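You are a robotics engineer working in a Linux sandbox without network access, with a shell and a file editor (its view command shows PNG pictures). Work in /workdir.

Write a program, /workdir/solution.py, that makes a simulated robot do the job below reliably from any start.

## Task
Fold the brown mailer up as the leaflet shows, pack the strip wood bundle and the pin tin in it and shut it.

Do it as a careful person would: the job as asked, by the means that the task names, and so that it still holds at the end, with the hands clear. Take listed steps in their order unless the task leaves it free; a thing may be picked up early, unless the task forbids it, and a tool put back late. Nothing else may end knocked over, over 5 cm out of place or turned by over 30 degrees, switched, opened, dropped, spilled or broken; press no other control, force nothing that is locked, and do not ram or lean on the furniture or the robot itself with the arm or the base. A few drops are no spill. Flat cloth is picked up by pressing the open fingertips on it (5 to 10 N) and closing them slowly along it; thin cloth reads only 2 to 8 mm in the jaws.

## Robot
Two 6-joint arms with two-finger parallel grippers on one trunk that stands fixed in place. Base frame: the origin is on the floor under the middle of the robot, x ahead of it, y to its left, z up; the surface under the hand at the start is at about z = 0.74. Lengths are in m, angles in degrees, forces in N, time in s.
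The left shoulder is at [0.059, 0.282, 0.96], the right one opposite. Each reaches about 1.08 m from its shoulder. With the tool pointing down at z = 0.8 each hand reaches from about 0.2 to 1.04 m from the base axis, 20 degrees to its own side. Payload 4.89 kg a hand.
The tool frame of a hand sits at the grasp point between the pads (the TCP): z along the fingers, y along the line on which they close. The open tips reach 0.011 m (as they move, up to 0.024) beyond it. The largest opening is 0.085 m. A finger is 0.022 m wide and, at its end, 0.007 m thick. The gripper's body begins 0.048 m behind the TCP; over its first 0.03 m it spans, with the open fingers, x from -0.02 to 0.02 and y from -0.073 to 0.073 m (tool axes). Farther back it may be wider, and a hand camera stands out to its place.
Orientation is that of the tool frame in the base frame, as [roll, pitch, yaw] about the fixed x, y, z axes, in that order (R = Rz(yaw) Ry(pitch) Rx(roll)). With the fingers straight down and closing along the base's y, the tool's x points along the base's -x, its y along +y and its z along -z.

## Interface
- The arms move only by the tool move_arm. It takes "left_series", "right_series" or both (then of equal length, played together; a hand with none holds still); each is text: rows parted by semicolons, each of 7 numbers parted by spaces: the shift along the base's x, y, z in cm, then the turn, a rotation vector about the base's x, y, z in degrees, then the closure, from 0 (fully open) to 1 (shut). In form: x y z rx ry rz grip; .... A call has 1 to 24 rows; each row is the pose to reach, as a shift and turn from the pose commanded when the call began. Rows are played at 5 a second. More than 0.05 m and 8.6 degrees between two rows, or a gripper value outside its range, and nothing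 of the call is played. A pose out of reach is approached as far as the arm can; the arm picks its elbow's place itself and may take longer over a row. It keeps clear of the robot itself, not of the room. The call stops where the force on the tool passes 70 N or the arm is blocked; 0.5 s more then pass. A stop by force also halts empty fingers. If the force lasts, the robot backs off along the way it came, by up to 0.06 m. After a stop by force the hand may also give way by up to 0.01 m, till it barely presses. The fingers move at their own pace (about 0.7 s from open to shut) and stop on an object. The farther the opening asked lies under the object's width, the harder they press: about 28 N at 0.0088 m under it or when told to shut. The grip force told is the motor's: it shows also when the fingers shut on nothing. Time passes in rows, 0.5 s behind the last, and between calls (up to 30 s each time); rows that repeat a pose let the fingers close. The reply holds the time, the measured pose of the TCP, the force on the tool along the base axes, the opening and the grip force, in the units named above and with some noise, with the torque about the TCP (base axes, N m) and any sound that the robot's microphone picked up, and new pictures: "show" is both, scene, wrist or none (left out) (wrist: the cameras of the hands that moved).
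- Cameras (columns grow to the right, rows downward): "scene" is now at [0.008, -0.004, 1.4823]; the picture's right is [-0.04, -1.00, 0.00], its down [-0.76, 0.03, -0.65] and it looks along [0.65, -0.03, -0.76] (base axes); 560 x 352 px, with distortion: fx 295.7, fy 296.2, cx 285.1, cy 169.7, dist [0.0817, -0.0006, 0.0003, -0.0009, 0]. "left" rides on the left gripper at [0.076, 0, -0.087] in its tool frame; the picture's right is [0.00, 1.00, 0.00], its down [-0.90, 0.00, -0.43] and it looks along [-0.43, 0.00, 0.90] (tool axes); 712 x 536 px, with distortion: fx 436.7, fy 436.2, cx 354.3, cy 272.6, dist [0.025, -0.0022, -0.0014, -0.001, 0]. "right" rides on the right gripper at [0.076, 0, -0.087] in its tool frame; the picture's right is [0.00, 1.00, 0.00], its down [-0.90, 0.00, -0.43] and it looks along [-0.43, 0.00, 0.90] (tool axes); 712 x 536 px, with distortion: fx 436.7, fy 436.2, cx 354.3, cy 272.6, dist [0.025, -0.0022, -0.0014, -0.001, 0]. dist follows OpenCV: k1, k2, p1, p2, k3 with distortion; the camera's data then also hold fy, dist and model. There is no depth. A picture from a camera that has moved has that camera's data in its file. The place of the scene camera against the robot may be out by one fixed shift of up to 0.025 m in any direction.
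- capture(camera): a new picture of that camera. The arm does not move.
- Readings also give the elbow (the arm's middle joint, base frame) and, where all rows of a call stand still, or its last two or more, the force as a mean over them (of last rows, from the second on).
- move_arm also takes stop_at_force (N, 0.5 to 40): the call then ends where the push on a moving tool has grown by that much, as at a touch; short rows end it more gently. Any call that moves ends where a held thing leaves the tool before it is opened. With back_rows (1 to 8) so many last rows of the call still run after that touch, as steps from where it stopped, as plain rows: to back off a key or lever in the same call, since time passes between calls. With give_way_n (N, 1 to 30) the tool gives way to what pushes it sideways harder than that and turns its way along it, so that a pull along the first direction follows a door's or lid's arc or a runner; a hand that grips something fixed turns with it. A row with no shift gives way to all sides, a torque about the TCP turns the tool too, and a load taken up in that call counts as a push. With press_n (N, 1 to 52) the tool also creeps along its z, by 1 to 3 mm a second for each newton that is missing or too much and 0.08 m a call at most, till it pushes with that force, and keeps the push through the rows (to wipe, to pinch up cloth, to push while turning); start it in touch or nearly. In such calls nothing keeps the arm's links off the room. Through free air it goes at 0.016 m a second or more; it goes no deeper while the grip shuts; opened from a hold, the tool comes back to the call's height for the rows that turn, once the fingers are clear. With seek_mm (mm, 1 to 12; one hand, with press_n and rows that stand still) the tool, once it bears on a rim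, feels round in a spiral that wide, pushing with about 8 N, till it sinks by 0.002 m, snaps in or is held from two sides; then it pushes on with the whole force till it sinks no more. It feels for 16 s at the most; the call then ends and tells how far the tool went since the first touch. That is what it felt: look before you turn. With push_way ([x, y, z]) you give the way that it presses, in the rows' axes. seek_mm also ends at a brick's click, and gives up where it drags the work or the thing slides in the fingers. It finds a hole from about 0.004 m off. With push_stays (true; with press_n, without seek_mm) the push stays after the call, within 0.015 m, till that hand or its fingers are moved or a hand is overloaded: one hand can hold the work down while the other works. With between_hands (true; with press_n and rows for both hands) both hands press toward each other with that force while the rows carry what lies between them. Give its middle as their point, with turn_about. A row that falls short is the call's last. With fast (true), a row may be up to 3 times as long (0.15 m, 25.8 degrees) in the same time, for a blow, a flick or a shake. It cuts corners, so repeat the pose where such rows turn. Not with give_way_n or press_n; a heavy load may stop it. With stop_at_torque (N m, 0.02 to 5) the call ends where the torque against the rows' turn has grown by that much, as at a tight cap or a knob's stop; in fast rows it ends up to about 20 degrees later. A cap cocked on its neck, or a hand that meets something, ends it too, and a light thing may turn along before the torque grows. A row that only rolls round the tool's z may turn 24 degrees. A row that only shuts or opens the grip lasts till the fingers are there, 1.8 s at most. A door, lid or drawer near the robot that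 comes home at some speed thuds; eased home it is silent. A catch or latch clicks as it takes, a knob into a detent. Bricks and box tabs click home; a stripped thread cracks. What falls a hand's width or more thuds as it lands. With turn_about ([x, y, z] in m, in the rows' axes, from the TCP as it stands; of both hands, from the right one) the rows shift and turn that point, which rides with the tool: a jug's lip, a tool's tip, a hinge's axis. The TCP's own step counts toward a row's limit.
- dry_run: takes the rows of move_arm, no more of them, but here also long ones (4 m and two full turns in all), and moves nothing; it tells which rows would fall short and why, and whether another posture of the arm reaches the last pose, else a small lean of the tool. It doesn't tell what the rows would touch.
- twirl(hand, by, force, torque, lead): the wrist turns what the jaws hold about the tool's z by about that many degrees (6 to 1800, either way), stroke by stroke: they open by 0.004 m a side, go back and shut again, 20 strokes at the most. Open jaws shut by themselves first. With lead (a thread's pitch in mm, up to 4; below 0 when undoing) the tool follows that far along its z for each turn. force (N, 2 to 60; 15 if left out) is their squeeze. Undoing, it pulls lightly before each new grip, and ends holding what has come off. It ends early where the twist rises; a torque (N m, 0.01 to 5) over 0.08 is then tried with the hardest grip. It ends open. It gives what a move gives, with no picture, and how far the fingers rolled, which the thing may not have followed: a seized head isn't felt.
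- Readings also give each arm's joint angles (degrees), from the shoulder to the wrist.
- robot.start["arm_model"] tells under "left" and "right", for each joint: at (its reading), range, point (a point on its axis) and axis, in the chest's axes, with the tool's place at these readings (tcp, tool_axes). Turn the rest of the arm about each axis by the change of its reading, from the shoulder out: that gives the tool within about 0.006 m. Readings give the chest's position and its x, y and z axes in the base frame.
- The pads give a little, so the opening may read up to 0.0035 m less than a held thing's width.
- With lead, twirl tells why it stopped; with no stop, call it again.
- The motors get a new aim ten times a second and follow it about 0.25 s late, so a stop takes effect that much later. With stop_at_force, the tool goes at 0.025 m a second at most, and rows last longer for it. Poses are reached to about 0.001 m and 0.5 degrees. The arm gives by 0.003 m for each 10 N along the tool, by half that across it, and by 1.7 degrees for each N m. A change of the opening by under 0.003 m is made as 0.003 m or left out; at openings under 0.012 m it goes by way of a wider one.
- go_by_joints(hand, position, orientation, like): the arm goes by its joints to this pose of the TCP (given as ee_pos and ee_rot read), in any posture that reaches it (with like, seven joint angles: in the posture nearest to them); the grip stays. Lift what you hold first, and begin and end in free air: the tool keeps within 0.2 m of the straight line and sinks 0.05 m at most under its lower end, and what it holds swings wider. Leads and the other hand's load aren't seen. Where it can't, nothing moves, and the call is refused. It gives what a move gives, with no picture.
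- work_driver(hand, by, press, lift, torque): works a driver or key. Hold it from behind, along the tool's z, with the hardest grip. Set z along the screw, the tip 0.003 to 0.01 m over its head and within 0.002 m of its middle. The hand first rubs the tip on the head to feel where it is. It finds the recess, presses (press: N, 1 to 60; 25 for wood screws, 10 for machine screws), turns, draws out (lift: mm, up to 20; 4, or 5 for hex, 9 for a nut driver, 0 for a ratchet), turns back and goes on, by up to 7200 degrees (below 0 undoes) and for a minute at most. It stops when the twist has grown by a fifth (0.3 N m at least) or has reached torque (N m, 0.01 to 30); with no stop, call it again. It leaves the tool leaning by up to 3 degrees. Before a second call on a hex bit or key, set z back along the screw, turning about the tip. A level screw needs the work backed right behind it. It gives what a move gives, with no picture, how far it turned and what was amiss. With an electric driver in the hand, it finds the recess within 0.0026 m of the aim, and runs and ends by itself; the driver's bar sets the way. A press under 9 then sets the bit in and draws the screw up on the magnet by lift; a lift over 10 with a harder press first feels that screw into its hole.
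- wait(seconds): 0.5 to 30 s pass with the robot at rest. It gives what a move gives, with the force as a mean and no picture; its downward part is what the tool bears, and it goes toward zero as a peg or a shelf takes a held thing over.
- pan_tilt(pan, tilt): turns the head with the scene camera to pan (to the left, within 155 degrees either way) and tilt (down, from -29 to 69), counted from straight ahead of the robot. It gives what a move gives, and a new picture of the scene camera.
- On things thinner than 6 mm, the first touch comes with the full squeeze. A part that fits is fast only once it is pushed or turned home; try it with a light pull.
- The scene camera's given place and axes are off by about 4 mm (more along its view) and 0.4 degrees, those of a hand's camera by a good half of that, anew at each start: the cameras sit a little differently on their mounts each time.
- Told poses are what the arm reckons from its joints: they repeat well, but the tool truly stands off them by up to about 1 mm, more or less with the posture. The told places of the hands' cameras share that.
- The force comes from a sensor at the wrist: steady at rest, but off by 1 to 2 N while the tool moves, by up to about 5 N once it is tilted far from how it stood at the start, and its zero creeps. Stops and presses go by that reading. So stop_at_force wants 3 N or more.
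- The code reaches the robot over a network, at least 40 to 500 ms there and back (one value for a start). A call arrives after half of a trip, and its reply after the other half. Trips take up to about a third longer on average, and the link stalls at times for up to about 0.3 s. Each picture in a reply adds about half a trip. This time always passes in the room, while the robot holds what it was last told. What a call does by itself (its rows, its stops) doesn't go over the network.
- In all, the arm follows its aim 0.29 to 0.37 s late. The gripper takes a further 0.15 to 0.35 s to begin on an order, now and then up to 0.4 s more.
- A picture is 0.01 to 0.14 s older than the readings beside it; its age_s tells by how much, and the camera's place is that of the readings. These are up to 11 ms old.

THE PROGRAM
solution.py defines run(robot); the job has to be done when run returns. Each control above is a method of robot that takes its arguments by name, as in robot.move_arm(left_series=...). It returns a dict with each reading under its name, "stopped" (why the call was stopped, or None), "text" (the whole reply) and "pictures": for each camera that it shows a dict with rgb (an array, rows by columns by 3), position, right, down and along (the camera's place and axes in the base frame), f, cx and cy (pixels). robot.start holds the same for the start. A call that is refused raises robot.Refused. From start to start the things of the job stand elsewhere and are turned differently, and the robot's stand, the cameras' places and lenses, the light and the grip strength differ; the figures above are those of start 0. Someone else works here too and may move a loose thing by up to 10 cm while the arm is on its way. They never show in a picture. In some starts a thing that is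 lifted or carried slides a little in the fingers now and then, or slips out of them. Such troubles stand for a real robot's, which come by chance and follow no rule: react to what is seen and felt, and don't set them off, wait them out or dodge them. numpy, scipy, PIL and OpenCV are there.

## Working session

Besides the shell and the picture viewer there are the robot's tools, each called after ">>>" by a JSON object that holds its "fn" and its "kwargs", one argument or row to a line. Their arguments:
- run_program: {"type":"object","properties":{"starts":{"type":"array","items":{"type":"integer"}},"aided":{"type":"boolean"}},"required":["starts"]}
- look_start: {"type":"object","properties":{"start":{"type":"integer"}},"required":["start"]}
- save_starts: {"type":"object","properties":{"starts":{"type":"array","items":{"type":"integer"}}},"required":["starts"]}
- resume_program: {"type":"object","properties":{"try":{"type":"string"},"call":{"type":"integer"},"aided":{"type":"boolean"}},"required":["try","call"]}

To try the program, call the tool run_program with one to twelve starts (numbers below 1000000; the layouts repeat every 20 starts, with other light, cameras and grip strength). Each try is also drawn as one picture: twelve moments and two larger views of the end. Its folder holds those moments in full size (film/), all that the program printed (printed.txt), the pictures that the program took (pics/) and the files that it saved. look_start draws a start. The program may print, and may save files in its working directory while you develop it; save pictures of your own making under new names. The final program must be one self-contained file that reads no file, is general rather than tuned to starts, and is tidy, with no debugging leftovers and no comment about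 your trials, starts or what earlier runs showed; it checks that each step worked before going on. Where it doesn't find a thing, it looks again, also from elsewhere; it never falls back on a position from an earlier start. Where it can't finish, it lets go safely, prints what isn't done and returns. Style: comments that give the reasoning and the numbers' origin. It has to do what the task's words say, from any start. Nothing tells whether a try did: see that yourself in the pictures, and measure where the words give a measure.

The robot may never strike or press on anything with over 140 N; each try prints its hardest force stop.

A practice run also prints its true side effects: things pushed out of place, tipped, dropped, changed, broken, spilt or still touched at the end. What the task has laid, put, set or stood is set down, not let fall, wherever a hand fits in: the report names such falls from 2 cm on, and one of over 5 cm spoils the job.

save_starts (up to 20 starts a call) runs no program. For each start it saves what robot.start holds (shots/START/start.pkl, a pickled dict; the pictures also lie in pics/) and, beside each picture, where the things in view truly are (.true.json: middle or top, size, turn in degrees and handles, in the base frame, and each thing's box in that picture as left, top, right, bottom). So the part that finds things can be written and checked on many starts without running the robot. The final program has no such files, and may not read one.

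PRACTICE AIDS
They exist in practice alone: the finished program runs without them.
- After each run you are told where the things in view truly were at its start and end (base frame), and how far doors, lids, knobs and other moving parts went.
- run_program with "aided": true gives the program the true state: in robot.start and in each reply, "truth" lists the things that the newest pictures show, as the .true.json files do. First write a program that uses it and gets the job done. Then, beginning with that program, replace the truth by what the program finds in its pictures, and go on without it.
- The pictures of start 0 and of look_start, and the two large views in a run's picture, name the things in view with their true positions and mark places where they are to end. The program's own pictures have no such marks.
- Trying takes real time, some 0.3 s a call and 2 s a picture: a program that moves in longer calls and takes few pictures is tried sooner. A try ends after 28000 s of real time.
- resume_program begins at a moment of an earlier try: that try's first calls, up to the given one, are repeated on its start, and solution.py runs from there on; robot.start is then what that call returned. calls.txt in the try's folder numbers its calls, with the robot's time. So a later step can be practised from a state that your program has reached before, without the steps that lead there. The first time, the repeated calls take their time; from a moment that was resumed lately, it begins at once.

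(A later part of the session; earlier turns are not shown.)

```bash
cd /workdir; cat dev/job.py
```

```text
# ---------------------------------------------------------------- folding
def side_parts(h):
    """The creases that stand square once this side wall is locked."""
    return ["front", "back"] + [h + " " + part for part in ("outer", "top", "inner", "front ear", "back ear")]


class Edge:
    """A free edge of the flat blank by which the panel `name` is raised, with the fingers' insides at a and b."""

    def __init__(self, name, a, b, camera):
        self.name = name
        self.hinge, self.out, _ = crease(name, {})
        a, b = vec(*a, HALF), vec(*b, HALF)
        self.middle, self.along, self.gap = (a + b) / 2, unit(a - b), np.linalg.norm(a - b)
        self.normal = self.outward(self.along)
        self.length = np.dot(self.middle - self.hinge, self.out) / np.dot(self.normal, self.out)
        self.camera = camera
        self.at = vec(-11 * camera, 0, reach(self.gap))

    def outward(self, along):
        normal = unit(np.cross(along, Z))
        return normal * np.sign(np.dot(normal, self.out))

    def turn(self, angle):
        return rot(np.cross(self.out, Z), angle)

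    def axes(self, angle, lean):
        along = self.turn(angle) @ self.along
        normal = self.outward(along)
        up = unit(Z - along * along[2])
        x, z = self.camera * (normal * cos(lean) - up * sin(lean)), -(up * cos(lean) + normal * sin(lean))
        return np.column_stack([x, np.cross(z, x), z])

    def behind(self, box, angle, depth, lean):
        """Waypoint with the fingers' flat sides against the outer face of the panel, `depth` short of its edge."""
        S, R = self.turn(angle), self.axes(angle, lean)
        down = R[:, 2] if np.dot(R[:, 2], S[:, 2]) < 0 else -S @ self.normal
        return box.pose(self.hinge + S @ (self.middle - self.hinge - HALF * Z) + depth * down, R, self.gap, self.at)


class Folder(Bench):
    def hold(self, h, u, v, R, force=25, z=None, opening=0):
        A, B = self.arms, self.box
        foot = vec(u, v, z or 2 * HALF - (corners(0) @ R.T)[:, 2].min())
        self.travel(h, B.pose(foot * (1, 1, 0) + 105 * Z, R, opening))
        self.watch(other(h))
        self.holder = h
        A.go(h, [B.pose(foot + 7 * Z, R, opening)], free=True)
        if not A.touch(h, -Z, 12, 4):
            raise Mishap("the holding hand met nothing")
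        A.press(h, -Z, force, push_stays=True)
        self.watch(other(h))

    def get_under(self, h, edge, rise, steps, push):
        A, B = self.arms, self.box
        R0, gap, out, along = edge.axes(0, 0), edge.gap, edge.normal, edge.along
        half = gap / 2 + 6.5
        lead = math.degrees(2.2 / (2 * half)) * np.cross(out, along)[2]
        most = math.degrees(math.asin(0.9 * rise / (2 * half)))

        def pose(q, roll, yaw, at):
            return B.pose(q, rot(Z, yaw * lead) @ rot(np.cross(along, Z), roll * most) @ R0, gap, at)

        def arc(z):
            return z * Z + (math.sqrt(edge.length ** 2 - z ** 2) + HALF * z / edge.length - edge.length) * out

        q, at = edge.middle * [1, 1, 0] + half * along, edge.at + R0.T @ (half * along)
        self.travel(h, *[pose(q + 7 * out + z * Z, 0, 1, at) for z in (60, 5)])
        floor = B.into(A.point(h, at))[2] + 0.5 if A.touch(h, -Z, 8) else 0.0
        q = q + floor * Z
        A.go(h, [pose(q + 7 * out, 0, 1, at)])
        way = -B.R @ out
        if not A.touch(h, way, 14 + edge.length * (1 - cos(self.angles[edge.name])), 3):
            raise Mishap("the card's edge wasn't felt")
        A.press(h, way, push, 6)
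        if abs(self.angles[edge.name]) < 3:
            self.correct(0.6 * way * np.clip(np.dot(A.point(h, at) - B.out(q), way), -3, 3))
        q = q + out * np.dot(B.into(A.aim[h][0] + A.aim[h][1] @ at) - q, out)
        path, height, k = [], 0.0, 1
        for _ in range(steps):
            path += [pose(q + arc(height + t * rise) - arc(height), k * t, k, at) for t in np.linspace(0.2, 1, 5)]
            q, height = q + arc(height + rise) - arc(height), height + rise
            path += [pose(q, k, k * t, at) for t in (0.5, 0)]
            at = at + R0.T @ (2 * half * (Z * math.tan(math.radians(most)) - k * along))
            q, k = B.into(path[-1][0] + path[-1][1] @ at), -k
            path += [pose(q, -k * roll, k * yaw, at) for roll, yaw in ((1, 0.5), (1, 1), (0.67, 1), (0.33, 1), (0, 1))]
        A.go(h, path + [pose(q, 0, 0, at)] * 4, press_n=push, push_way=list(way))
        angle, depth = math.degrees(math.asin(height / edge.length)), edge.at[2] - at[2]
        offset = A.aim[h][0] - edge.behind(B, angle, depth, 0)[0] - 0.22 * push * way
        return angle, depth, offset

    def against(self, name, angles, shift, radius, R):
        """Waypoint with the shut fingers' ends against a panel's outer face, `radius` from its crease."""
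        point, out, inward = crease(name, {**self.angles, **angles})
        return self.box.pose(point + shift + radius * out - (HALF + (corners(0) @ R.T @ inward).max()) * inward, R)

    def spot(self, name, u, v):
        """Where a point of the flat blank now is, in the box frame."""
        R, t = placed(self.angles)[name]
        return t + R @ vec(u, v, HALF)

    def hold_for_front(self, h):
        s = side_of(h)
        self.hold(h, -8 * s, 22, rot(V, 25 * s) @ tool(-V, V, 10), 38)

    def front_wall(self, h):
        A, B, s = self.arms, self.box, side_of(h)
        self.expected = {"front": 88, "left front ear": -39, "right front ear": -39}
        edge = Edge("front", (57 * s, -112.3), (27 * s, -112.3), 1)

        def at(angle, depth=7, offset=0):
            p, R, opening = edge.behind(B, angle, np.interp(angle, (10, 40, 70, 120), (depth, 7, 12, 7)), np.interp(angle, (60, 110), (0, 12)))
            return p + offset * np.interp(angle, (50, 100), (1, 0)) + B.R @ U * s * np.interp(angle, (40, 120), (0, 20)), R, opening

        start, *grip = self.angles["front"] - 15,
        if start > 20:
            self.travel(h, at(start))
        else:
            start, *grip = self.get_under(h, edge, 6, 2, 9)
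        A.go(h, [at(a, *grip) for a in np.arange(start + 4, 40, 4)])
        A.go(h, [at(a, *grip) for a in np.arange(43, 167, 7)] + [at(167)])
        A.press(h, B.R @ crease("front", {"front": 160})[2], 28, 6)
        A.go(h, [at(a) for a in range(155, 60, -12)])

    def hold_for_back(self, h):
        self.hold(h, 0, -18, tool(-V, -V, 15), 38)

    def lift_back(self, h):
        A, B, s = self.arms, self.box, side_of(h)
        self.expected = {"back": 44, "lid": 1}
        edge = Edge("back", (100 * s, 199.6), (126.5 * s, 190.5), -1)
        start, depth, offset = self.get_under(h, edge, 11, 2, 8)

        def at(angle):
            p, R, opening = edge.behind(B, angle, depth + np.interp(angle, (12, 40, 80), (0, -4, 0)), 0)
            k = np.interp(angle, (32, 58), (0, 1))
            S = rot(B.R @ V, 14 * k * s)
            return p + (R - S @ R) @ edge.at + offset * np.interp(angle, (50, 100), (1, 0)) + B.R @ vec(7 * k * s, 0, -3 * k), S @ R, opening

        A.go(h, [at(a) for a in np.arange(start + 2, 21, 2)])
        A.go(h, [at(a) for a in np.arange(23, 45, 3)])
        A.go(h, [at(a) for a in np.arange(50, 107, 7)])
        A.go(h, [at(a) for a in range(96, 30, -12)])
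        A.go(h, [A.shifted(h, B.R @ U * 45 * s)])

    def back_wall(self, h):
        A, B, s = self.arms, self.box, side_of(h)
        self.expected = {"back": 83, "lid": -36, "left back ear": -39, "right back ear": -39}

        def axes(lean):
            return rot(V, 22 * s) @ tool(s * U, V, lean)

        def at(angle):
            return self.against("back", {"back": angle}, 25 * s * U, 51, axes(np.interp(angle, (40, 110), (38, 46))))

        def free(v, z, lean):
            return B.pose(vec(25 * s, v, z), axes(lean))

        end = self.spot("flap", 0, 266.5)
        start = max(30, self.angles["back"] - 15)
        self.travel(h, free(min(end[1] + 72, 285), 60, 0))
        A.go(h, [free(150, 20, 25), at(start)], step=15)
        A.go(h, [at(a) for a in np.arange(start + 6, 100, 7)])
        A.go(h, [at(a) for a in np.arange(105, 168, 6)] + [at(168)])
        A.press(h, B.R @ crease("back", {"back": 160})[2], 32, 8)
        A.go(h, [at(a) for a in range(155, 60, -12)] + [free(160, 20, 25), free(250, 50, 0)], step=20)

    def hold_inside(self, h, u=48):
        s = side_of(h)
        self.hold(h, u * s, -4, tool(s * U, s * U, 12))

    def ear(self, h, wall):
        A, B, s = self.arms, self.box, side_of(h)
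        name, k = "%s %s ear" % (h, wall), 1 if wall == "front" else -1
        self.expected.update({name: 84, wall: self.angles[wall] - 6})
        shift = 17 * crease(wall, self.angles)[1]

        def axes(angle):
            return rot(Z, k * s * np.interp(angle, (0, 160), (-5, 15))) @ tool(-V, s * U, np.interp(angle, (0, 90), (42 if k > 0 else 52, 42)))

        def at(angle):
            return self.against(name, {name: angle}, shift, 33, axes(angle))

        rest = self.angles[name]
        start = max(rest - 30, 5)
        point, out, _ = crease(name, self.angles)
        first = at(start) if rest > 35 else B.pose(point + shift + 47.5 * out - 12 * s * U - k * (20 + max(rest, 0)) * V, axes(0))
        self.travel(h, backed(first, 70), first)
        A.go(h, [at(a) for a in np.arange(start, 166, 11)] + [at(166)] * 2, step=12)
        A.go(h, [at(a) for a in range(150, 50, -15)] + [backed(at(55), 70)])

    def ears(self, h):
        for wall in ("front", "back"):
            if self.angles["%s %s ear" % (h, wall)] < 60:
                self.ear(h, wall)

    def hold_ears(self, h):
        A, B, s = self.arms, self.box, side_of(h)

        def at(v, above=-1.5):
            return B.pose(vec(96 * s, 0, 59.9 - 0.64 * max(29 - v, 0) + above), tool(s * U), 2 * v - 13)

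        self.travel(h, at(33, 40))
        self.watch(other(h))
        self.holder, self.expected = h, {h + " outer": 30}
        A.go(h, [at(33, 8)], free=True)
        A.touch(h, -Z, 12, 3)
        A.go(h, [at(v) for v in np.arange(31.4, 23, -1.6)])
        A.go(h, [at(v) for v in np.arange(21.8, 13, -1.6)])
        A.press(h, -Z, 8, 6, push_stays=True)

    def lift_side(self, h):
        A, B, s = self.arms, self.box, side_of(h)
        self.expected = {h + " outer": 40, h + " top": 1, h + " inner": 1}
        edge = Edge(h + " outer", (222.5 * s, -20), (222.5 * s, 20), 1)
        start, depth, offset = self.get_under(h, edge, 11, 2, 5)

        def at(angle):
            p, R, opening = edge.behind(B, angle, np.interp(angle, (start, 40, 80), (depth, 12, 20)), np.interp(angle, (start, 18, 55, 90), (0, 30, 30, 15)))
            return p + offset * np.interp(angle, (50, 100), (1, 0)), R, opening

        A.go(h, [at(a) for a in np.arange(start + 2, 21, 2)])
        A.go(h, [at(a) for a in np.arange(23, 45, 3)])
        A.go(h, [at(a) for a in np.arange(50, 93, 6)])
        A.go(h, [at(a) for a in range(80, 15, -10)])

    def is_rolled(self, h):
        return self.angles[h + " outer"] > 84 and self.angles[h + " top"] + self.angles[h + " inner"] > 160

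    def roll_side(self, h):
        A, B, s = self.arms, self.box, side_of(h)
        self.clicks_before[h] = A.clicks
        R, out = tool(-V), s * U

        def at(outer, roll):
            top = min(roll / 2 + max(roll - 60, 0) / 2, 90)
            point, along, inward = crease(h + " inner", {h + " outer": outer, h + " top": top, h + " inner": roll - top})
            if outer + roll < 90:
                pad = point + 59 * along - 16 * Z + 15 * out
            else:
                ends = vec((0, 0, 0), (-6.5 * s, 0, 0), (-12.5 * s, 0, 5))
                pad = point + np.interp(roll, (90, 156), (42, 54)) * along - (HALF + (ends @ inward).max()) * inward
            opening = 64 if roll <= 90 else s * (point - pad)[0] + 8.4 + np.interp(roll, (90, 125, 180), (14, 2, 0))
            return B.pose(pad * [1, 0, 1] + opening / 2 * out + 18 * V, R, opening)

        outer, roll = self.angles[h + " outer"], min(self.angles[h + " top"] + self.angles[h + " inner"], 150)
        end = self.spot(h + " inner", 222.5 * s, 0)
        self.travel(h, at(outer, roll - 15) if outer + roll > 110 else B.pose(end + 58 * out - 20 * Z + 18 * V, R, 64))
        A.go(h, [at(*pair) for pair in np.linspace((outer, roll), (90, max(roll, 40)), 12)], step=12)
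        A.go(h, [at(90, r) for r in (*range(50, 91, 8), *range(96, 157, 6)) if r > roll])

    def lock_side(self, h):
        A, B, s = self.arms, self.box, side_of(h)
        self.expected.update(dict.fromkeys(side_parts(h), 90))

        def astride(gap, z, lean=40):
            return B.pose(vec(s * (96.9 - gap / 2), 18, z), tool(-V, -V, lean), gap)

        if self.is_rolled(h):
            self.travel(h, astride(34, 75, 0), astride(34, 10, 0))
        else:
            self.roll_side(h)
        A.go(h, [astride(gap, 10, 0) for gap in (27, 23.5, 20, 16.5, 13.5, 13.5)])
        A.go(h, [astride(13.5, 12, 20), astride(13.5, 23)], step=8, turn=5)
        self.park(other(h))
        for force in (36, 48, 48):
            A.go(h, [(*astride(9.4, 23)[:2], 0)] * 2)
            A.go(h, [A.here(h, gap) for gap in [0] * 6 + [3, 6, 9] + [12] * 6], press_n=force, push_way=[0, 0, -1])
            A.go(h, [astride(12, 18), astride(15, 23)], free=True)
            if A.clicks > self.clicks_before[h]:
                break
        A.go(h, [astride(26, z) for z in (26, 26, 100)], step=20, free=True)

    def wing(self, h):
        A, B, s = self.arms, self.box, side_of(h)
        name = h + " wing"
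        self.expected = {name: 78, "lid": self.angles["lid"]}
        up = crease("lid", self.angles)[1]
        tilt = rot(U, -0.8 * math.degrees(math.atan2(up[1], up[2])))

        def at(angle):
            return self.against(name, {name: angle}, 40 * up, 32, tilt @ rot(Z, -s * np.interp(angle, (0, 160), (-12, 12))) @ tool(-V, s * U, 45))

        start = self.angles[name] - 25
        self.travel(h, backed(at(start), 70), at(start))
        A.go(h, [at(a) for a in np.arange(start + 10, 90, 11)], step=12)
        A.go(h, [at(a) for a in np.arange(95, 180, 11)] + [at(180)] * 2, step=12)
        A.go(h, [at(a) for a in range(165, 50, -15)] + [backed(at(55), 70)])

    def hold_front(self, h):
        s = side_of(h)
        self.hold(h, 45 * s, -54, tool(-V, -V, 22), 25, 62, 45)

    def hold_side(self, h):
        s = side_of(h)
        self.hold(h, 101.5 * s, 0, tool(s * U, s * U, 10), 35, 63, 60)

    def flap(self, h):
        A, B, s = self.arms, self.box, side_of(h)
        self.expected = {"lid": -28, "flap": 60}

        def at(lid, fold, opening=0, depth=20):
            point, out, _ = crease("flap", {**self.angles, "lid": lid, "flap": fold})
            R = tool(s * U, -V, max(lid + fold, 0))
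            return B.pose(point + 55 * out + depth * R[:, 2] + 10 * s * U, R, opening)

        lid, fold = self.angles["lid"], self.angles["flap"]
        upright = max(lid + 8, -fold)
        self.travel(h, at(lid, fold, 60, -15), at(lid, fold, 60))
        A.go(h, [at(a, fold, 30) for a in np.linspace(lid + 8, upright, 6)], free=True)
        A.go(h, [at(upright, fold)] * 2)
        A.go(h, [at(*pair) for pair in np.linspace((upright, fold), (-64, 124), 18)] + [at(-64, 124)])
        A.go(h, [at(*pair) for pair in np.linspace((-64, 124), (-34, 64), 8)] + [at(-34, 64, 30)] * 2)
        A.go(h, [at(-34, 64, 30, -20)], free=True)

    def raise_lid(self, h):
        A, s = self.arms, side_of(h)
        self.expected = {"lid": 5}

        def at(lid):
            return self.against("lid", {"lid": lid}, 30 * s * U, 86, tool(-V, s * U, 35))

        lid = self.angles["lid"]
        self.travel(h, at(lid - 18))
        A.go(h, [at(a) for a in np.arange(lid - 12, 21, 6)] + [at(21), at(21), at(10), at(-5)])

    def wings_in(self, h):
        A, B, s = self.arms, self.box, side_of(h)
        self.expected = {"lid": 42, "left wing": 88, "right wing": 88}
        gap = 58

        def drive(lid, lean=45, back=0, up=0):
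            ridge = crease("flap", {**self.angles, "lid": lid})[0]
            R = rot(Z, -20 * s) @ tool(-V, s * U, lean)
            upper = vec(0, s * gap / 2, reach(gap)) * [1, np.sign(-R[0, 1]), 1]
            return B.pose(ridge + (41 + back) * s * U + (1 + up + back) * Z, R, gap, upper)

        def poke(lid, back=0):
            point, out, _ = crease("lid", {**self.angles, "lid": lid})
            inward = crease("lid", {**self.angles, "lid": lid})[2]
            return B.pose(point + 58 * out + 27 * inward - (90 + back) * s * U, rot(Z, 20 * s) @ tool(-V, -s * U, 45))

        lid = self.angles["lid"]
        A.move({h: self.rise(h) + [drive(lid, back=80), drive(lid, back=25)], other(h): self.rise(other(h)) + [backed(poke(lid, 25), 110), poke(lid, 25)]}, free=True)
        A.move({h: [drive(lid, up=6)], other(h): [poke(lid, 3)]}, step=5)
        for lids in ([lid] * 2, np.linspace(lid, 18, 6), np.linspace(21, 36, 6)):
            A.move({h: [drive(a) for a in lids], other(h): [poke(a) for a in lids]})
        A.move({h: [drive(40)], other(h): [poke(36, 30), backed(poke(36, 30), 60)]})
        A.go(h, [drive(a, np.interp(a, (40, 70), (45, 12))) for a in range(44, 81, 4)])
        A.go(h, [drive(a, 12, up=6) for a in range(70, 20, -8)] + [drive(22, 12, up=30)])

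    def tuck(self, h):
        A, B, s = self.arms, self.box, side_of(h)
        self.expected = {"lid": 90, "flap": 88}

        def on(name, radius, lid, fold):
            point, out, inward = crease(name, {**self.angles, "lid": lid, "flap": fold})
            return point + radius * out - HALF * inward

        def astride(rear, front, up=0):
            y = s * unit(front - rear)
            R = np.column_stack([s * U, y, np.cross(s * U, y)])
            return B.pose((rear + front) / 2 + 8 * s * U + up * Z, R, np.linalg.norm(front - rear))

        def at(lid, fold, up=0):
            return astride(on("lid", 70, lid, 0), on("flap", 30, lid, fold), up)

        def free(lid, up=0):
            rear = on("lid", 70, lid, 0)
            return astride(rear, vec(0, -66, max(rear[2] - 10, min(rear[2], 76))), up)

        lid, fold = self.angles["lid"], self.angles["flap"]
        self.travel(h, at(lid, fold, 10))
        A.go(h, [at(a, fold) for a in np.linspace(lid, 50, 4)])
        for folds in (np.linspace(fold, 84, 7), np.linspace(88, 119, 8)):
            A.go(h, [at(50, f) for f in folds])
        A.go(h, [at(a, 119) for a in np.arange(52, 67, 2)])
        A.go(h, [at(66, 106), free(67)])
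        A.go(h, [free(a) for a in range(70, 89, 3)])
        A.press(h, -Z, 12, 8)
        A.go(h, [free(a, 3) for a in range(90, 60, -4)])

    def square(self, h, goal):
        A, B = self.arms, self.box
        R, foot = tool(side_of(h) * U), vec(0, -51.5, 28)
        self.travel(h, B.pose(foot + 70 * Z, R, 56))
        self.watch(other(h))
        A.go(h, [B.pose(foot, R, 56)], free=True)
        A.go(h, [B.pose(foot, R)] * 2)
        turn = (goal.yaw - B.yaw + 180) % 360 - 180
        path = [Frame(B.o + k * (goal.o - B.o), B.yaw + k * turn).pose(foot + 1.5 * Z, R) for k in np.linspace(0, 1, 7)]
        self.box = goal
        A.go(h, path + [goal.pose(foot, R)] + [goal.pose(foot, R, 40)] * 2, step=15, turn=5)
```

```bash
cd /workdir; cat dev/pack.py dev/model.py dev/chk.py dev/fake.py dev/dbg.py
```

```text
# ---------------------------------------------------------------- packing
class Packer(Folder):
    def hand_for(self, thing):
        return HANDS[int(thing.frame.o[1] < self.box.o[1])]

    def packed(self, thing):
        """Where the last look showed the thing in the box, or None."""
        return thing.inside(self.pictures.values(), self.box) if thing.lifted else None

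    def take(self, h, thing, camera):
        A = self.arms

        def at(z, opening):
            along = thing.frame.R[:, 0] * np.sign(np.dot(thing.frame.R[:, 0], camera)) if thing.length > thing.width else camera
            return BASE.pose(thing.frame.o + z * Z, tool(along), opening, (0, 0, reach(thing.width)))

        for _ in range(3):
            self.travel(h, at(75, 85))
            before, found = thing.frame, thing.find(self.eyes.capture(h, 3), slabs(self.box, self.angles))
            if found is None:
                raise Moved("the %s was moved" % thing.name)
            thing.frame = found
            if np.linalg.norm(found.o - before.o) < 20:
                break
        wide = min(thing.width + 32, 85)
        A.go(h, [at(50, wide), at(26, wide)], free=True)
        if A.go(h, [at(thing.grip, wide)], step=5, stop_at_force=6):
            raise Moved("the fingers landed on something")
        A.go(h, [at(thing.grip, thing.width - 10)] * 2)
        if abs(A.gap(h) - thing.width + 1) > 4:
            raise Moved("the %s isn't in the fingers" % thing.name)

    def carry(self, h, thing, places, camera, floor):
        """Carries the thing's underside along the places and sets it down on the level `floor`."""
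        A = self.arms
        at = (0, 0, reach(thing.width) + thing.grip)
        path = [BASE.pose(p, tool(camera) if i and camera is not None else A.aim[h][1], A.opening[h], at) for i, p in enumerate(places)]
        A.carrying = True
        A.go(h, path, step=35)
        A.touch(h, -Z, A.point(h, at)[2] - floor + 1.5, 10)
        if A.gap(h) < thing.width - 4.5:
            raise Mishap("the %s slipped" % thing.name)
        A.carrying = False
        A.go(h, [A.here(h, thing.width + 5)] * 2)

    def set_aside(self, thing):
        self.search(thing)
        h = self.hand_for(thing)
        s, desk = side_of(h), Frame(self.station().o, SQUARE)
        goal = desk.out((s * (300 + thing.length / 2), np.clip(desk.into(thing.frame.o)[1], 0, 120), 0))
        self.take(h, thing, unit(desk.R @ vec(s, -1, 0)))
        self.carry(h, thing, [thing.frame.o + 12 * Z, goal + 12 * Z], None, TABLE)
        self.park(h)
        self.search(thing)

    def make_way(self, thing):
        h, B = self.hand_for(thing), self.box
        u, v, _ = B.into(thing.frame.o)
        if abs(u) < 180 and abs(v) < 140:
            self.square(h, Frame(B.out((u - 200 * side_of(h)) * U), B.yaw))
            self.look()

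    def pack(self, thing, v, floor):
        within = self.packed(thing)
        if within is None:
            self.search(thing)
            self.make_way(thing)
        else:
            thing.frame = Frame(self.box.out(within * (1, 1, 0)), self.box.yaw)
        h, B = self.hand_for(thing), self.box
        camera = B.R @ (side_of(h) * U if thing.length > thing.width else -V)
        self.take(h, thing, camera)
        self.watch(other(h))
        thing.lifted = True
        beside = vec(side_of(h) * 190, -28, 0)
        over = [beside + 14 * Z, beside + 88 * Z, beside + 88 * Z, 88 * Z, 88 * Z, 40 * Z] if within is None else []
        way = [B.into(thing.frame.o) + 14 * Z, *over, vec(0, v, 26)]
        self.carry(h, thing, B.out(way), camera, TABLE + floor)

    def push_back(self, h):
        A, B = self.arms, self.box

        def at(v, z):
            return B.pose(vec(0, v, z), tool(-V, V, 12), 40)

        self.travel(h, at(-30, 100))
        self.watch(other(h))
        A.go(h, [at(-30, 55), at(-36, 30)], free=True)
        z = B.into(A.point(h))[2] - 3 if A.go(h, [at(-36, 9)], step=5, stop_at_force=5) else 9
        A.go(h, [at(1, z), at(1, z), at(-12, z + 3)], step=6)


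# ---------------------------------------------------------------- the mailer
# Box frame: origin under the middle of the base, u to the right, v toward the lid, z up.
U, V = X, Y
HALF = 1.4      # half the card's thickness; the creases lie in its middle


def blank():
    """name: (parent, point on its crease, way outward, outline), all as the blank lies flat."""
    def whole(half):
        return half + [(-u, v) for u, v in reversed(half)]
    panels = {
        "base": (None, None, None, whole([(95.5, -51.5), (95.5, 51.5)])),
        "front": ("base", (0, -51.5), (0, -1), whole([(92.5, -112.3), (92.5, -51.5)])),
        "back": ("base", (0, 51.5), (0, 1), whole([(92.5, 51.5), (92.5, 112.3)])),
        "lid": ("back", (0, 112.3), (0, 1), whole([(84.5, 112.3), (84.5, 211.5)])),
        "flap": ("lid", (0, 211.5), (0, 1), whole([(80, 211.5), (80, 244.5), (73.5, 260), (58, 266.5)]))}
    for hand in HANDS:
        s = side_of(hand)
        parts = {
            "outer": ("base", 95.5, 0, [(95.5, -53), (156.5, -53), (156.5, 53), (95.5, 53)]),
            "top": (hand + " outer", 156.5, 0, [(156.5, -49), (163.5, -49), (163.5, 49), (156.5, 49)]),
            "inner": (hand + " top", 163.5, 0, [(163.5, -49), (222.5, -46), (222.5, 46), (163.5, 49)]),
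            "front ear": ("front", 92.5, -51.5, [(92.5, -110), (115, -110), (140, -94), (140, -54), (92.5, -54)]),
            "back ear": ("back", 92.5, 51.5, [(92.5, 54), (140, 54), (140, 94), (115, 110), (92.5, 110)]),
            "wing": ("lid", 84.5, 112.3, [(84.5, 114), (104, 120), (119.5, 132), (136.5, 159), (136.5, 187), (84.5, 205)])}
        for name, (parent, u, v, outline) in parts.items():
            panels[hand + " " + name] = (parent, (s * u, v), (s, 0), [(s * a, b) for a, b in outline[::s]])
    return panels


PANELS = blank()


def placed(angles):
    """Each panel's (R, t) that takes its flat points to the box frame."""
    poses = {}
    for name, (parent, point, out, _) in PANELS.items():
        if parent is None:
            poses[name] = np.eye(3), np.zeros(3)
        else:
            R, t = poses[parent]
            S, p = rot((out[1], -out[0], 0), angles.get(name, 0.0)), vec(*point, HALF)
            poses[name] = R @ S, t + R @ (p - S @ p)
    return poses


def crease(name, angles):
    """A point on the panel's crease, the way outward along the panel, and the way it folds (its inner normal)."""
    R, t = placed(angles)[name]
    _, point, out, _ = PANELS[name]
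    return t + R @ vec(*point, HALF), R @ vec(*out, 0), R[:, 2]


def prism(outline, height):
    return vec(*[(u, v, z) for u, v in outline for z in (0, height)])


SLABS = {name: prism(outline, 2 * HALF) for name, (_, _, _, outline) in PANELS.items()}
HINGES = list(PANELS)[1:]


def slabs(box, angles):
    """The corners of each panel, in the base frame."""
    return [box.out(SLABS[name] @ R.T + t) for name, (R, t) in placed(angles).items()]
# offline clearance + kinematics
import pickle, json, sys
exec(open('/workdir/dev/core.py').read()); exec(open('/workdir/dev/model.py').read())
def grip_boxes(o):
    zt=reach(o); g=o/2; Bx=[]
    def box(n,x,y,z): Bx.append((n,np.eye(3),vec(np.mean(x),np.mean(y),np.mean(z)),vec(np.ptp(x),np.ptp(y),np.ptp(z))/2))
    for s in (-1,1):
        box('tip',(-11,11),(s*g,s*(g+6.5)),(zt-5,zt)); box('fing',(-11,11),(s*g,s*(g+12.5)),(zt-39,zt-5))
        a=vec(0,s*(g+12.5),zt-39); b=vec(0,s*(62+11*o/85),-65); d=unit(b-a); n=np.cross(X,d); n*=-np.sign(n[1]*s)
        Bx.append(('link',np.column_stack([X,n,d]),(a+b)/2+7*n,vec(16,7,np.linalg.norm(b-a)/2)))
    box('knuckle',(-16,16),(-62-8*o/85,62+8*o/85),(-85,-65)); box('palm',(-20,20),(-37,37),(-100,-48)); box('base',(-35,35),(-35,35),(-260,-100))
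    box('box',(-56,-34),(-22,22),(-122,-82)); box('cam',(63,98),(-18,18),(-116,-83)); box('brk',(30,70),(-15,15),(-125,-105))
    return Bx
def sdf(P,pose):
    p,R,o=pose; Q=(P-p)@R; out={}
    for n,S,c,h in grip_boxes(o):
        d=np.abs((Q-c)@S)-h; v=np.linalg.norm(np.maximum(d,0),axis=1)+np.minimum(d.max(1),0)
        out[n]=np.minimum(out.get(n,1e9),v)
    return out
def grip_pts(pose):
    p,R,o=pose; P=[]
    for n,S,c,h in grip_boxes(o):
        g=np.stack(np.meshgrid(*[np.linspace(-x,x,max(2,int(x/3))) for x in h]),-1).reshape(-1,3); P.append(g@S.T+c)
    return np.concatenate(P)@R.T+p
FLAT={}
for n,(_,_,_,ol) in PANELS.items():
    ol=np.array(ol,np.float32); lo,hi=ol.min(0),ol.max(0)
    g=[(a,b) for a in np.arange(lo[0],hi[0],3) for b in np.arange(lo[1],hi[1],3) if cv2.pointPolygonTest(ol,(float(a),float(b)),False)>=0]
    for a,b in zip(ol,np.roll(ol,-1,0)): g+=list(np.linspace(a,b,int(np.linalg.norm(b-a)/1.5)+2))
    FLAT[n]=np.c_[np.array(g),np.full(len(g),HALF)]
def clear(pose,angles,oth=None,lim=8):
    res=[]
    for n,(R,t) in placed(angles).items():
        d={k:v.min()-HALF for k,v in sdf(FLAT[n]@R.T+t,pose).items()}
        ks=[k for k in d if d[k]<lim]
        if ks: res.append(n+':'+','.join('%s%.0f'%(k,d[k]) for k in ks))
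    G=grip_pts(pose)
    if G[:,2].min()<lim: res.append('floor%.0f'%G[:,2].min())
    if oth is not None:
        d={k:v.min() for k,v in sdf(G,oth).items()}; k=min(d,key=d.get); res.append('other %s%.0f'%(k,d[k]))
    return ' | '.join(res)
AM=pickle.load(open('/workdir/shots/0/start.pkl','rb'))['arm_model']
def fk(h,q):
    m=AM[h]; R=np.eye(3); t=np.zeros(3); pts=[]; axs=[]
    for i in range(7):
        p=1000*vec(*m['point'][i])+[0,0,960]; a=vec(*m['axis'][i]); pts.append(R@p+t); axs.append(R@a)
        if i==2: continue
        S=rot(a,q[i]-m['at'][i]); t=t+R@(p-S@p); R=R@S
    return R@(1000*vec(*m['tcp'])+[0,0,960])+t, R@np.array(m['tool_axes']).T, np.array(pts), np.array(axs)
def ik(h,p,R,q=None):
    q=vec(*AM[h]['at']) if q is None else q.copy()
    for it in range(200):
        c,S,pts,axs=fk(h,q); e=np.r_[(p-c)/300,Rot.from_matrix(R@S.T).as_rotvec()]
        if np.abs(e).max()<1e-4: break
        if np.linalg.norm(e)>.2: e*=.2/np.linalg.norm(e)
        J=np.r_[np.cross(axs,c-pts).T/300,axs.T]
        q+=np.degrees(J.T@np.linalg.solve(J@J.T+1e-4*np.eye(6),e))
    return q,np.abs(e).max()<1e-3
def layouts():
    for i in range(20):
        m=[t for t in json.load(open(f'/workdir/shots/{i}/pics/000_scene.true.json'))['things'] if t['name']=='brown mailer'][0]
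        yield i,Frame([1000*m['centre'][0],1000*m['centre'][1],740],m['yaw'])
def caps(h,q):
    c,S,P,A=fk(h,q); a1=A[1]
    e2=P[3]+a1*np.dot(P[4]-P[3],a1); 
    return [(P[3],P[4],45),(P[4],P[5],50),(P[5],P[6],50),(P[5],P[5]+unit(P[5]-P[6])*40,45),(P[6]-S[:,2]*30,c-S[:,2]*110,42)]
def capd(Ca,Cb):
    t=np.linspace(0,1,15)[:,None]
    return min(np.linalg.norm((a+(b-a)*t)[:,None]-(c+(d-c)*t)[None],axis=2).min()-r-s for a,b,r in Ca for c,d,s in Cb)
def kin(tag,poses):
    """poses: hand -> pose in the box frame"""
    Q={h:[] for h in poses}; D=[]; low=[]; bad=[]
    for i,B in layouts():
        C={}
        for h,(p,R,o) in poses.items():
            q,ok=ik(h,B.out(p),B.R@R); Q[h].append(q); C[h]=caps(h,q)
            rg=np.array(AM[h]['range'])
            if not ok or ((q<rg[:,0]+5)|(q>rg[:,1]-5))[[0,1,3,4,5,6]].any() or abs(sin(q[5]))<.2: bad.append((i,h[0],q.round().astype(int).tolist()))
            low.append((min(min(a[2],b[2])-r for a,b,r in C[h][:4])-740,i))
        if len(C)==2: D.append((capd(C['left'],C['right']),i))
    print(tag,' '.join('%s j4 %.0f..%.0f j5 %.0f..%.0f j6 %.0f..%.0f j7 %.0f..%.0f'%(h[0],*np.c_[np.min(q,0),np.max(q,0)][3:].ravel()) for h,q in Q.items()),'low %.0f@%d'%min(low),'arms %.0f@%d'%min(D) if D else '',bad[:3],len(bad))
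O=Frame([0,0,0],0)
# offline replay of Job code on all layouts: reach, joint limits, arm clearance
exec(open('/workdir/dev/chk.py').read())
def rep(*a, **k): pass
def DEBUG_call(*a): pass
import builtins
_src=open('/workdir/dev/job.py').read().replace('log(','(lambda *a: 0)(')
exec(_src)
class FakeArms(Arms):
    def __init__(self):
        self.aim={h:(fk(h,vec(*AM[h]['at']))[0],fk(h,vec(*AM[h]['at']))[1]) for h in HANDS}
        self.opening={h:85. for h in HANDS}; self.carrying=False; self.log=[]; self.tag=''
        self.last={h+'_finger_force':0 for h in HANDS}
    def pose(self,h): return self.aim[h]
    def force(self,h): return np.zeros(3)
    def gap(self,h): return self.opening[h]
    def play(self,plans,free,options):
        for i in range(len(next(iter(plans.values())))):
            for h,rows in plans.items():
                p,R,self.opening[h]=rows[i]; self.aim[h]=p,R
            self.log.append((self.tag,{h:(*self.aim[h],self.opening[h]) for h in HANDS},tuple(plans)))
    def touch(self,h,way,most,force=3):
        self.go(h,[self.shifted(h,unit(way)*most*.56)]); return True
def fakejob(B):
    J=Job.__new__(Job); J.arms=FakeArms(); J.box=B; J.angles={}; return J
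def wrist_margin(h,q):
    return q[3]
def check(script,which=range(20),every=2):
    worst={}
    for i,B in layouts():
        if i not in which: continue
        J=fakejob(B); J.arms.tag='park'; J.park(*HANDS); script(J)
        q={h:vec(*AM[h]['at']) for h in HANDS}; C={h:caps(h,q[h]) for h in HANDS}
        for k,(tag,poses,moved) in enumerate(J.arms.log):
            if k%every and k+1<len(J.arms.log) and J.arms.log[k+1][2]==moved: continue
            W=worst.setdefault(tag,{})
            def note(key,val): W.setdefault(key,{}); W[key][i]=min(W[key].get(i,1e9),val)
            for h in moved:
                qq,ok=ik(h,*poses[h][:2],q[h])
                if not ok: note('elbow',-1); continue
                q[h]=qq; C[h]=caps(h,qq); rg=np.array(AM[h]['range'])
                note('elbow',abs(qq[3])); note('limit',np.minimum(qq-rg[:,0],rg[:,1]-qq)[[0,1,4,5,6]].min())
                note('sing',math.degrees(math.asin(abs(sin(qq[5])))))
                note('low',min(min(a[2],b[2])-r for a,b,r in C[h][:4])-740)
            note('arms',capd(C['left'],C['right']))
    for tag,W in worst.items():
        print('%-12s'%tag,' '.join('%s %s'%(k,','.join('%.0f@%d'%(v,i) for i,v in sorted(d.items(),key=lambda x:x[1])[:3 if k=='elbow' else 1])) for k,d in W.items()))
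def worker(J):
    return min(HANDS,key=lambda h:np.linalg.norm(J.box.out(vec(112*side_of(h),196,0))[:2]-vec(60,-420*side_of(h))))


# ================================================================ DEV ONLY
import json, sys, time
def log(*a):
    with open("log.txt", "a") as f: print(*a, file=f)
def both(*a):
    print(*a); log(*a)
def truth(r):
    t = r.get("truth", [])
    t = t.get("things", []) if isinstance(t, dict) else t
    return {x["name"].replace("brown mailer ", "").replace(" wall", "").replace("lid wing", "wing").replace("tuck ", ""): x for x in t}
def brief(n): return "".join(w[0] for w in n.split()).upper() if n not in ("lid", "flap") else n
JOB = [None]
_play = Arms.play
def play(A, plans, free, options):
    stopped = _play(A, plans, free, options)
    for h in plans:
        d = A.pose(h)[0] - plans[h][-1][0]
        if free and not stopped and np.linalg.norm(d) > 2: log("   resync", h, d.round(1))
    f = sys._getframe(1)
    while f.f_code.co_name in ("move", "go", "touch", "press", "travel"): f = f.f_back
    B = JOB[0].box or BASE
    T = truth(A.last)
    for h in plans:
        log("%5.0f %s:%d%s" % (A.last["time_s"], f.f_code.co_name, f.f_lineno, " T" if "stop_at_force" in options else " P" if "press_n" in options else ""), h[0],
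            "%.1f %.1f %.1f" % tuple(B.into(A.point(h))), "F %.0f %.0f %.0f" % tuple(A.force(h) @ B.R), "g%.1f" % A.gap(h), "|" if stopped else "",
            " ".join("%s=%.0f" % (brief(n), t["now"]) for n, t in sorted(T.items()) if "now" in t and abs(t["now"]) > 0.6))
    if stopped and "as was asked" not in stopped: (log if "left the tool" in stopped and not A.carrying else both)("  STOP", f.f_code.co_name, stopped[:85])
    for l in A.last["text"].split("\n"):
        k = l.split(":")[0]
        if not k.startswith(("left", "right", "time_s", "chest", "head", "stopped", "pictures", "truth", "stops so")) and l.strip(): log("  TXT", l[:140])
        elif "short" in l: both("  TXT", l[:150])
    return stopped
Arms.play = play
def state(B, a):
    f = lambda *ns: "/".join("%.0f" % (a[n] + 1e-9) if n in a else "?" for n in ns).replace("-0", "0")
    return "%.0f,%.0f,%.0f W%s E%s L%s R%s G%s LF%s" % (*B.o[:2], B.yaw, f("front", "back"), f("left front ear", "left back ear", "right front ear", "right back ear"),
        f("left outer", "left top", "left inner"), f("right outer", "right top", "right inner"), f("left wing", "right wing"), f("lid", "flap"))
KNOWN = {}
NPIC = [0]
_capture = Eyes.capture
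def capture(E, camera, shrink=1):
    r = E.robot.capture(camera=camera); KNOWN.update(truth(r)); NPIC[0] += 1
    log("      pic", NPIC[0], camera, sys._getframe(1).f_code.co_name)
    return Picture(camera, r["pictures"][camera], E.errors[camera], shrink)
Eyes.capture = capture
_refine, MATCH = refine, []
def refine(*a):
    r = _refine(*a); MATCH.append(r[2]); return r
def save(J):
    fr = lambda F: F and [*F.o, F.yaw]
    with open("states.json", "a") as f:
        print(json.dumps(dict(t=J.arms.last["time_s"], pic=NPIC[0], box=fr(J.box), angles=J.angles, locked=list(J.locked), errors={c: list(e) for c, e in J.eyes.errors.items()},
            things=[(fr(t.frame), bool(t.lifted)) for t in (J.bundle, J.tin)])), file=f)
def wrap(name):
    inner = getattr(Job, name)
    def outer(J, *a):
        KNOWN.clear(); del MATCH[:]; t = time.process_time()
        try: inner(J, *a)
        finally:
            if name == "search":
                th = a[0]; T = KNOWN.get(th.name)
                log("     ", th.name[:9], th.frame and "%s %.0f" % (J.box.into(th.frame.o)[:2].round(), th.frame.yaw - J.box.yaw), "err %s" % (th.frame.o - 1000 * vec(*T["centre"]))[:2].round() if T and th.frame else "")
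            else:
                (both if VERBOSE or len(MATCH) > 1 else log)("%4.0f %s" % (J.arms.last["time_s"], "%.2f" % MATCH[-1] if MATCH else ""), state(J.box, J.angles), "(%d fits, %.0fs)" % (len(MATCH), time.process_time() - t) if len(MATCH) > 1 else "")
                if J.bundle.lifted and J.angles["lid"] < 0: log("     inside", *[p if p is None else p.round() for p in map(J.packed, (J.bundle, J.tin))])
                m = KNOWN.get("brown mailer")
                if m: log("     true", state(Frame(1000 * vec(*m["centre"]), m["yaw"]), {n: t["now"] for n, t in KNOWN.items() if "now" in t}),
                          *["%s %s" % (n[:3], J.box.into(1000 * vec(*KNOWN[n]["centre"])).round()) for n in (J.bundle.name, J.tin.name) if n in KNOWN])
            save(J)
    setattr(Job, name, outer)
for _n in ("look", "survey", "search"): wrap(_n)
_init = Job.__init__
def init(J, robot): _init(J, robot); JOB[0] = J
Job.__init__ = init
_achieve = Job.achieve
def achieve(J, what, done, do, *a):
    def do2():
        log("=====", what)
        if what == UNTIL: raise SystemExit("until " + what)
        do()
    _achieve(J, what, done, do2, *a)
Job.achieve = achieve
_print = print
def print(*a, **k):
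    _print(*a, **k)
    if "file" not in k and a and str(a[0]).startswith(("Trying", "Stopped", "The ", "Drawing")): log(*a)
def restore(J):
    S = min(RESUME, key=lambda s: abs(s['t'] - J.robot.start['time_s'])); fr = lambda f: f and Frame(f[:3], f[3])
    J.box, J.angles, J.locked = fr(S["box"]), S["angles"], set(S["locked"])
    for c, e in S["errors"].items(): J.eyes.errors[c][:] = e
    for t, (f, p) in zip((J.bundle, J.tin), S["things"]): t.frame, t.lifted = fr(f), p
    J.clicks_before = {h: 0 for h in HANDS if J.is_rolled(h)}; J.arms.clicks = 1
    J.look()
_survey = Job.survey
Job.survey = lambda J: restore(J) if J.robot.start["time_s"] > 1 else _survey(J)
_correct = Job.correct
Job.correct = lambda J, s: (log("   correct", (s / 0.6).round(1)), _correct(J, s))
```

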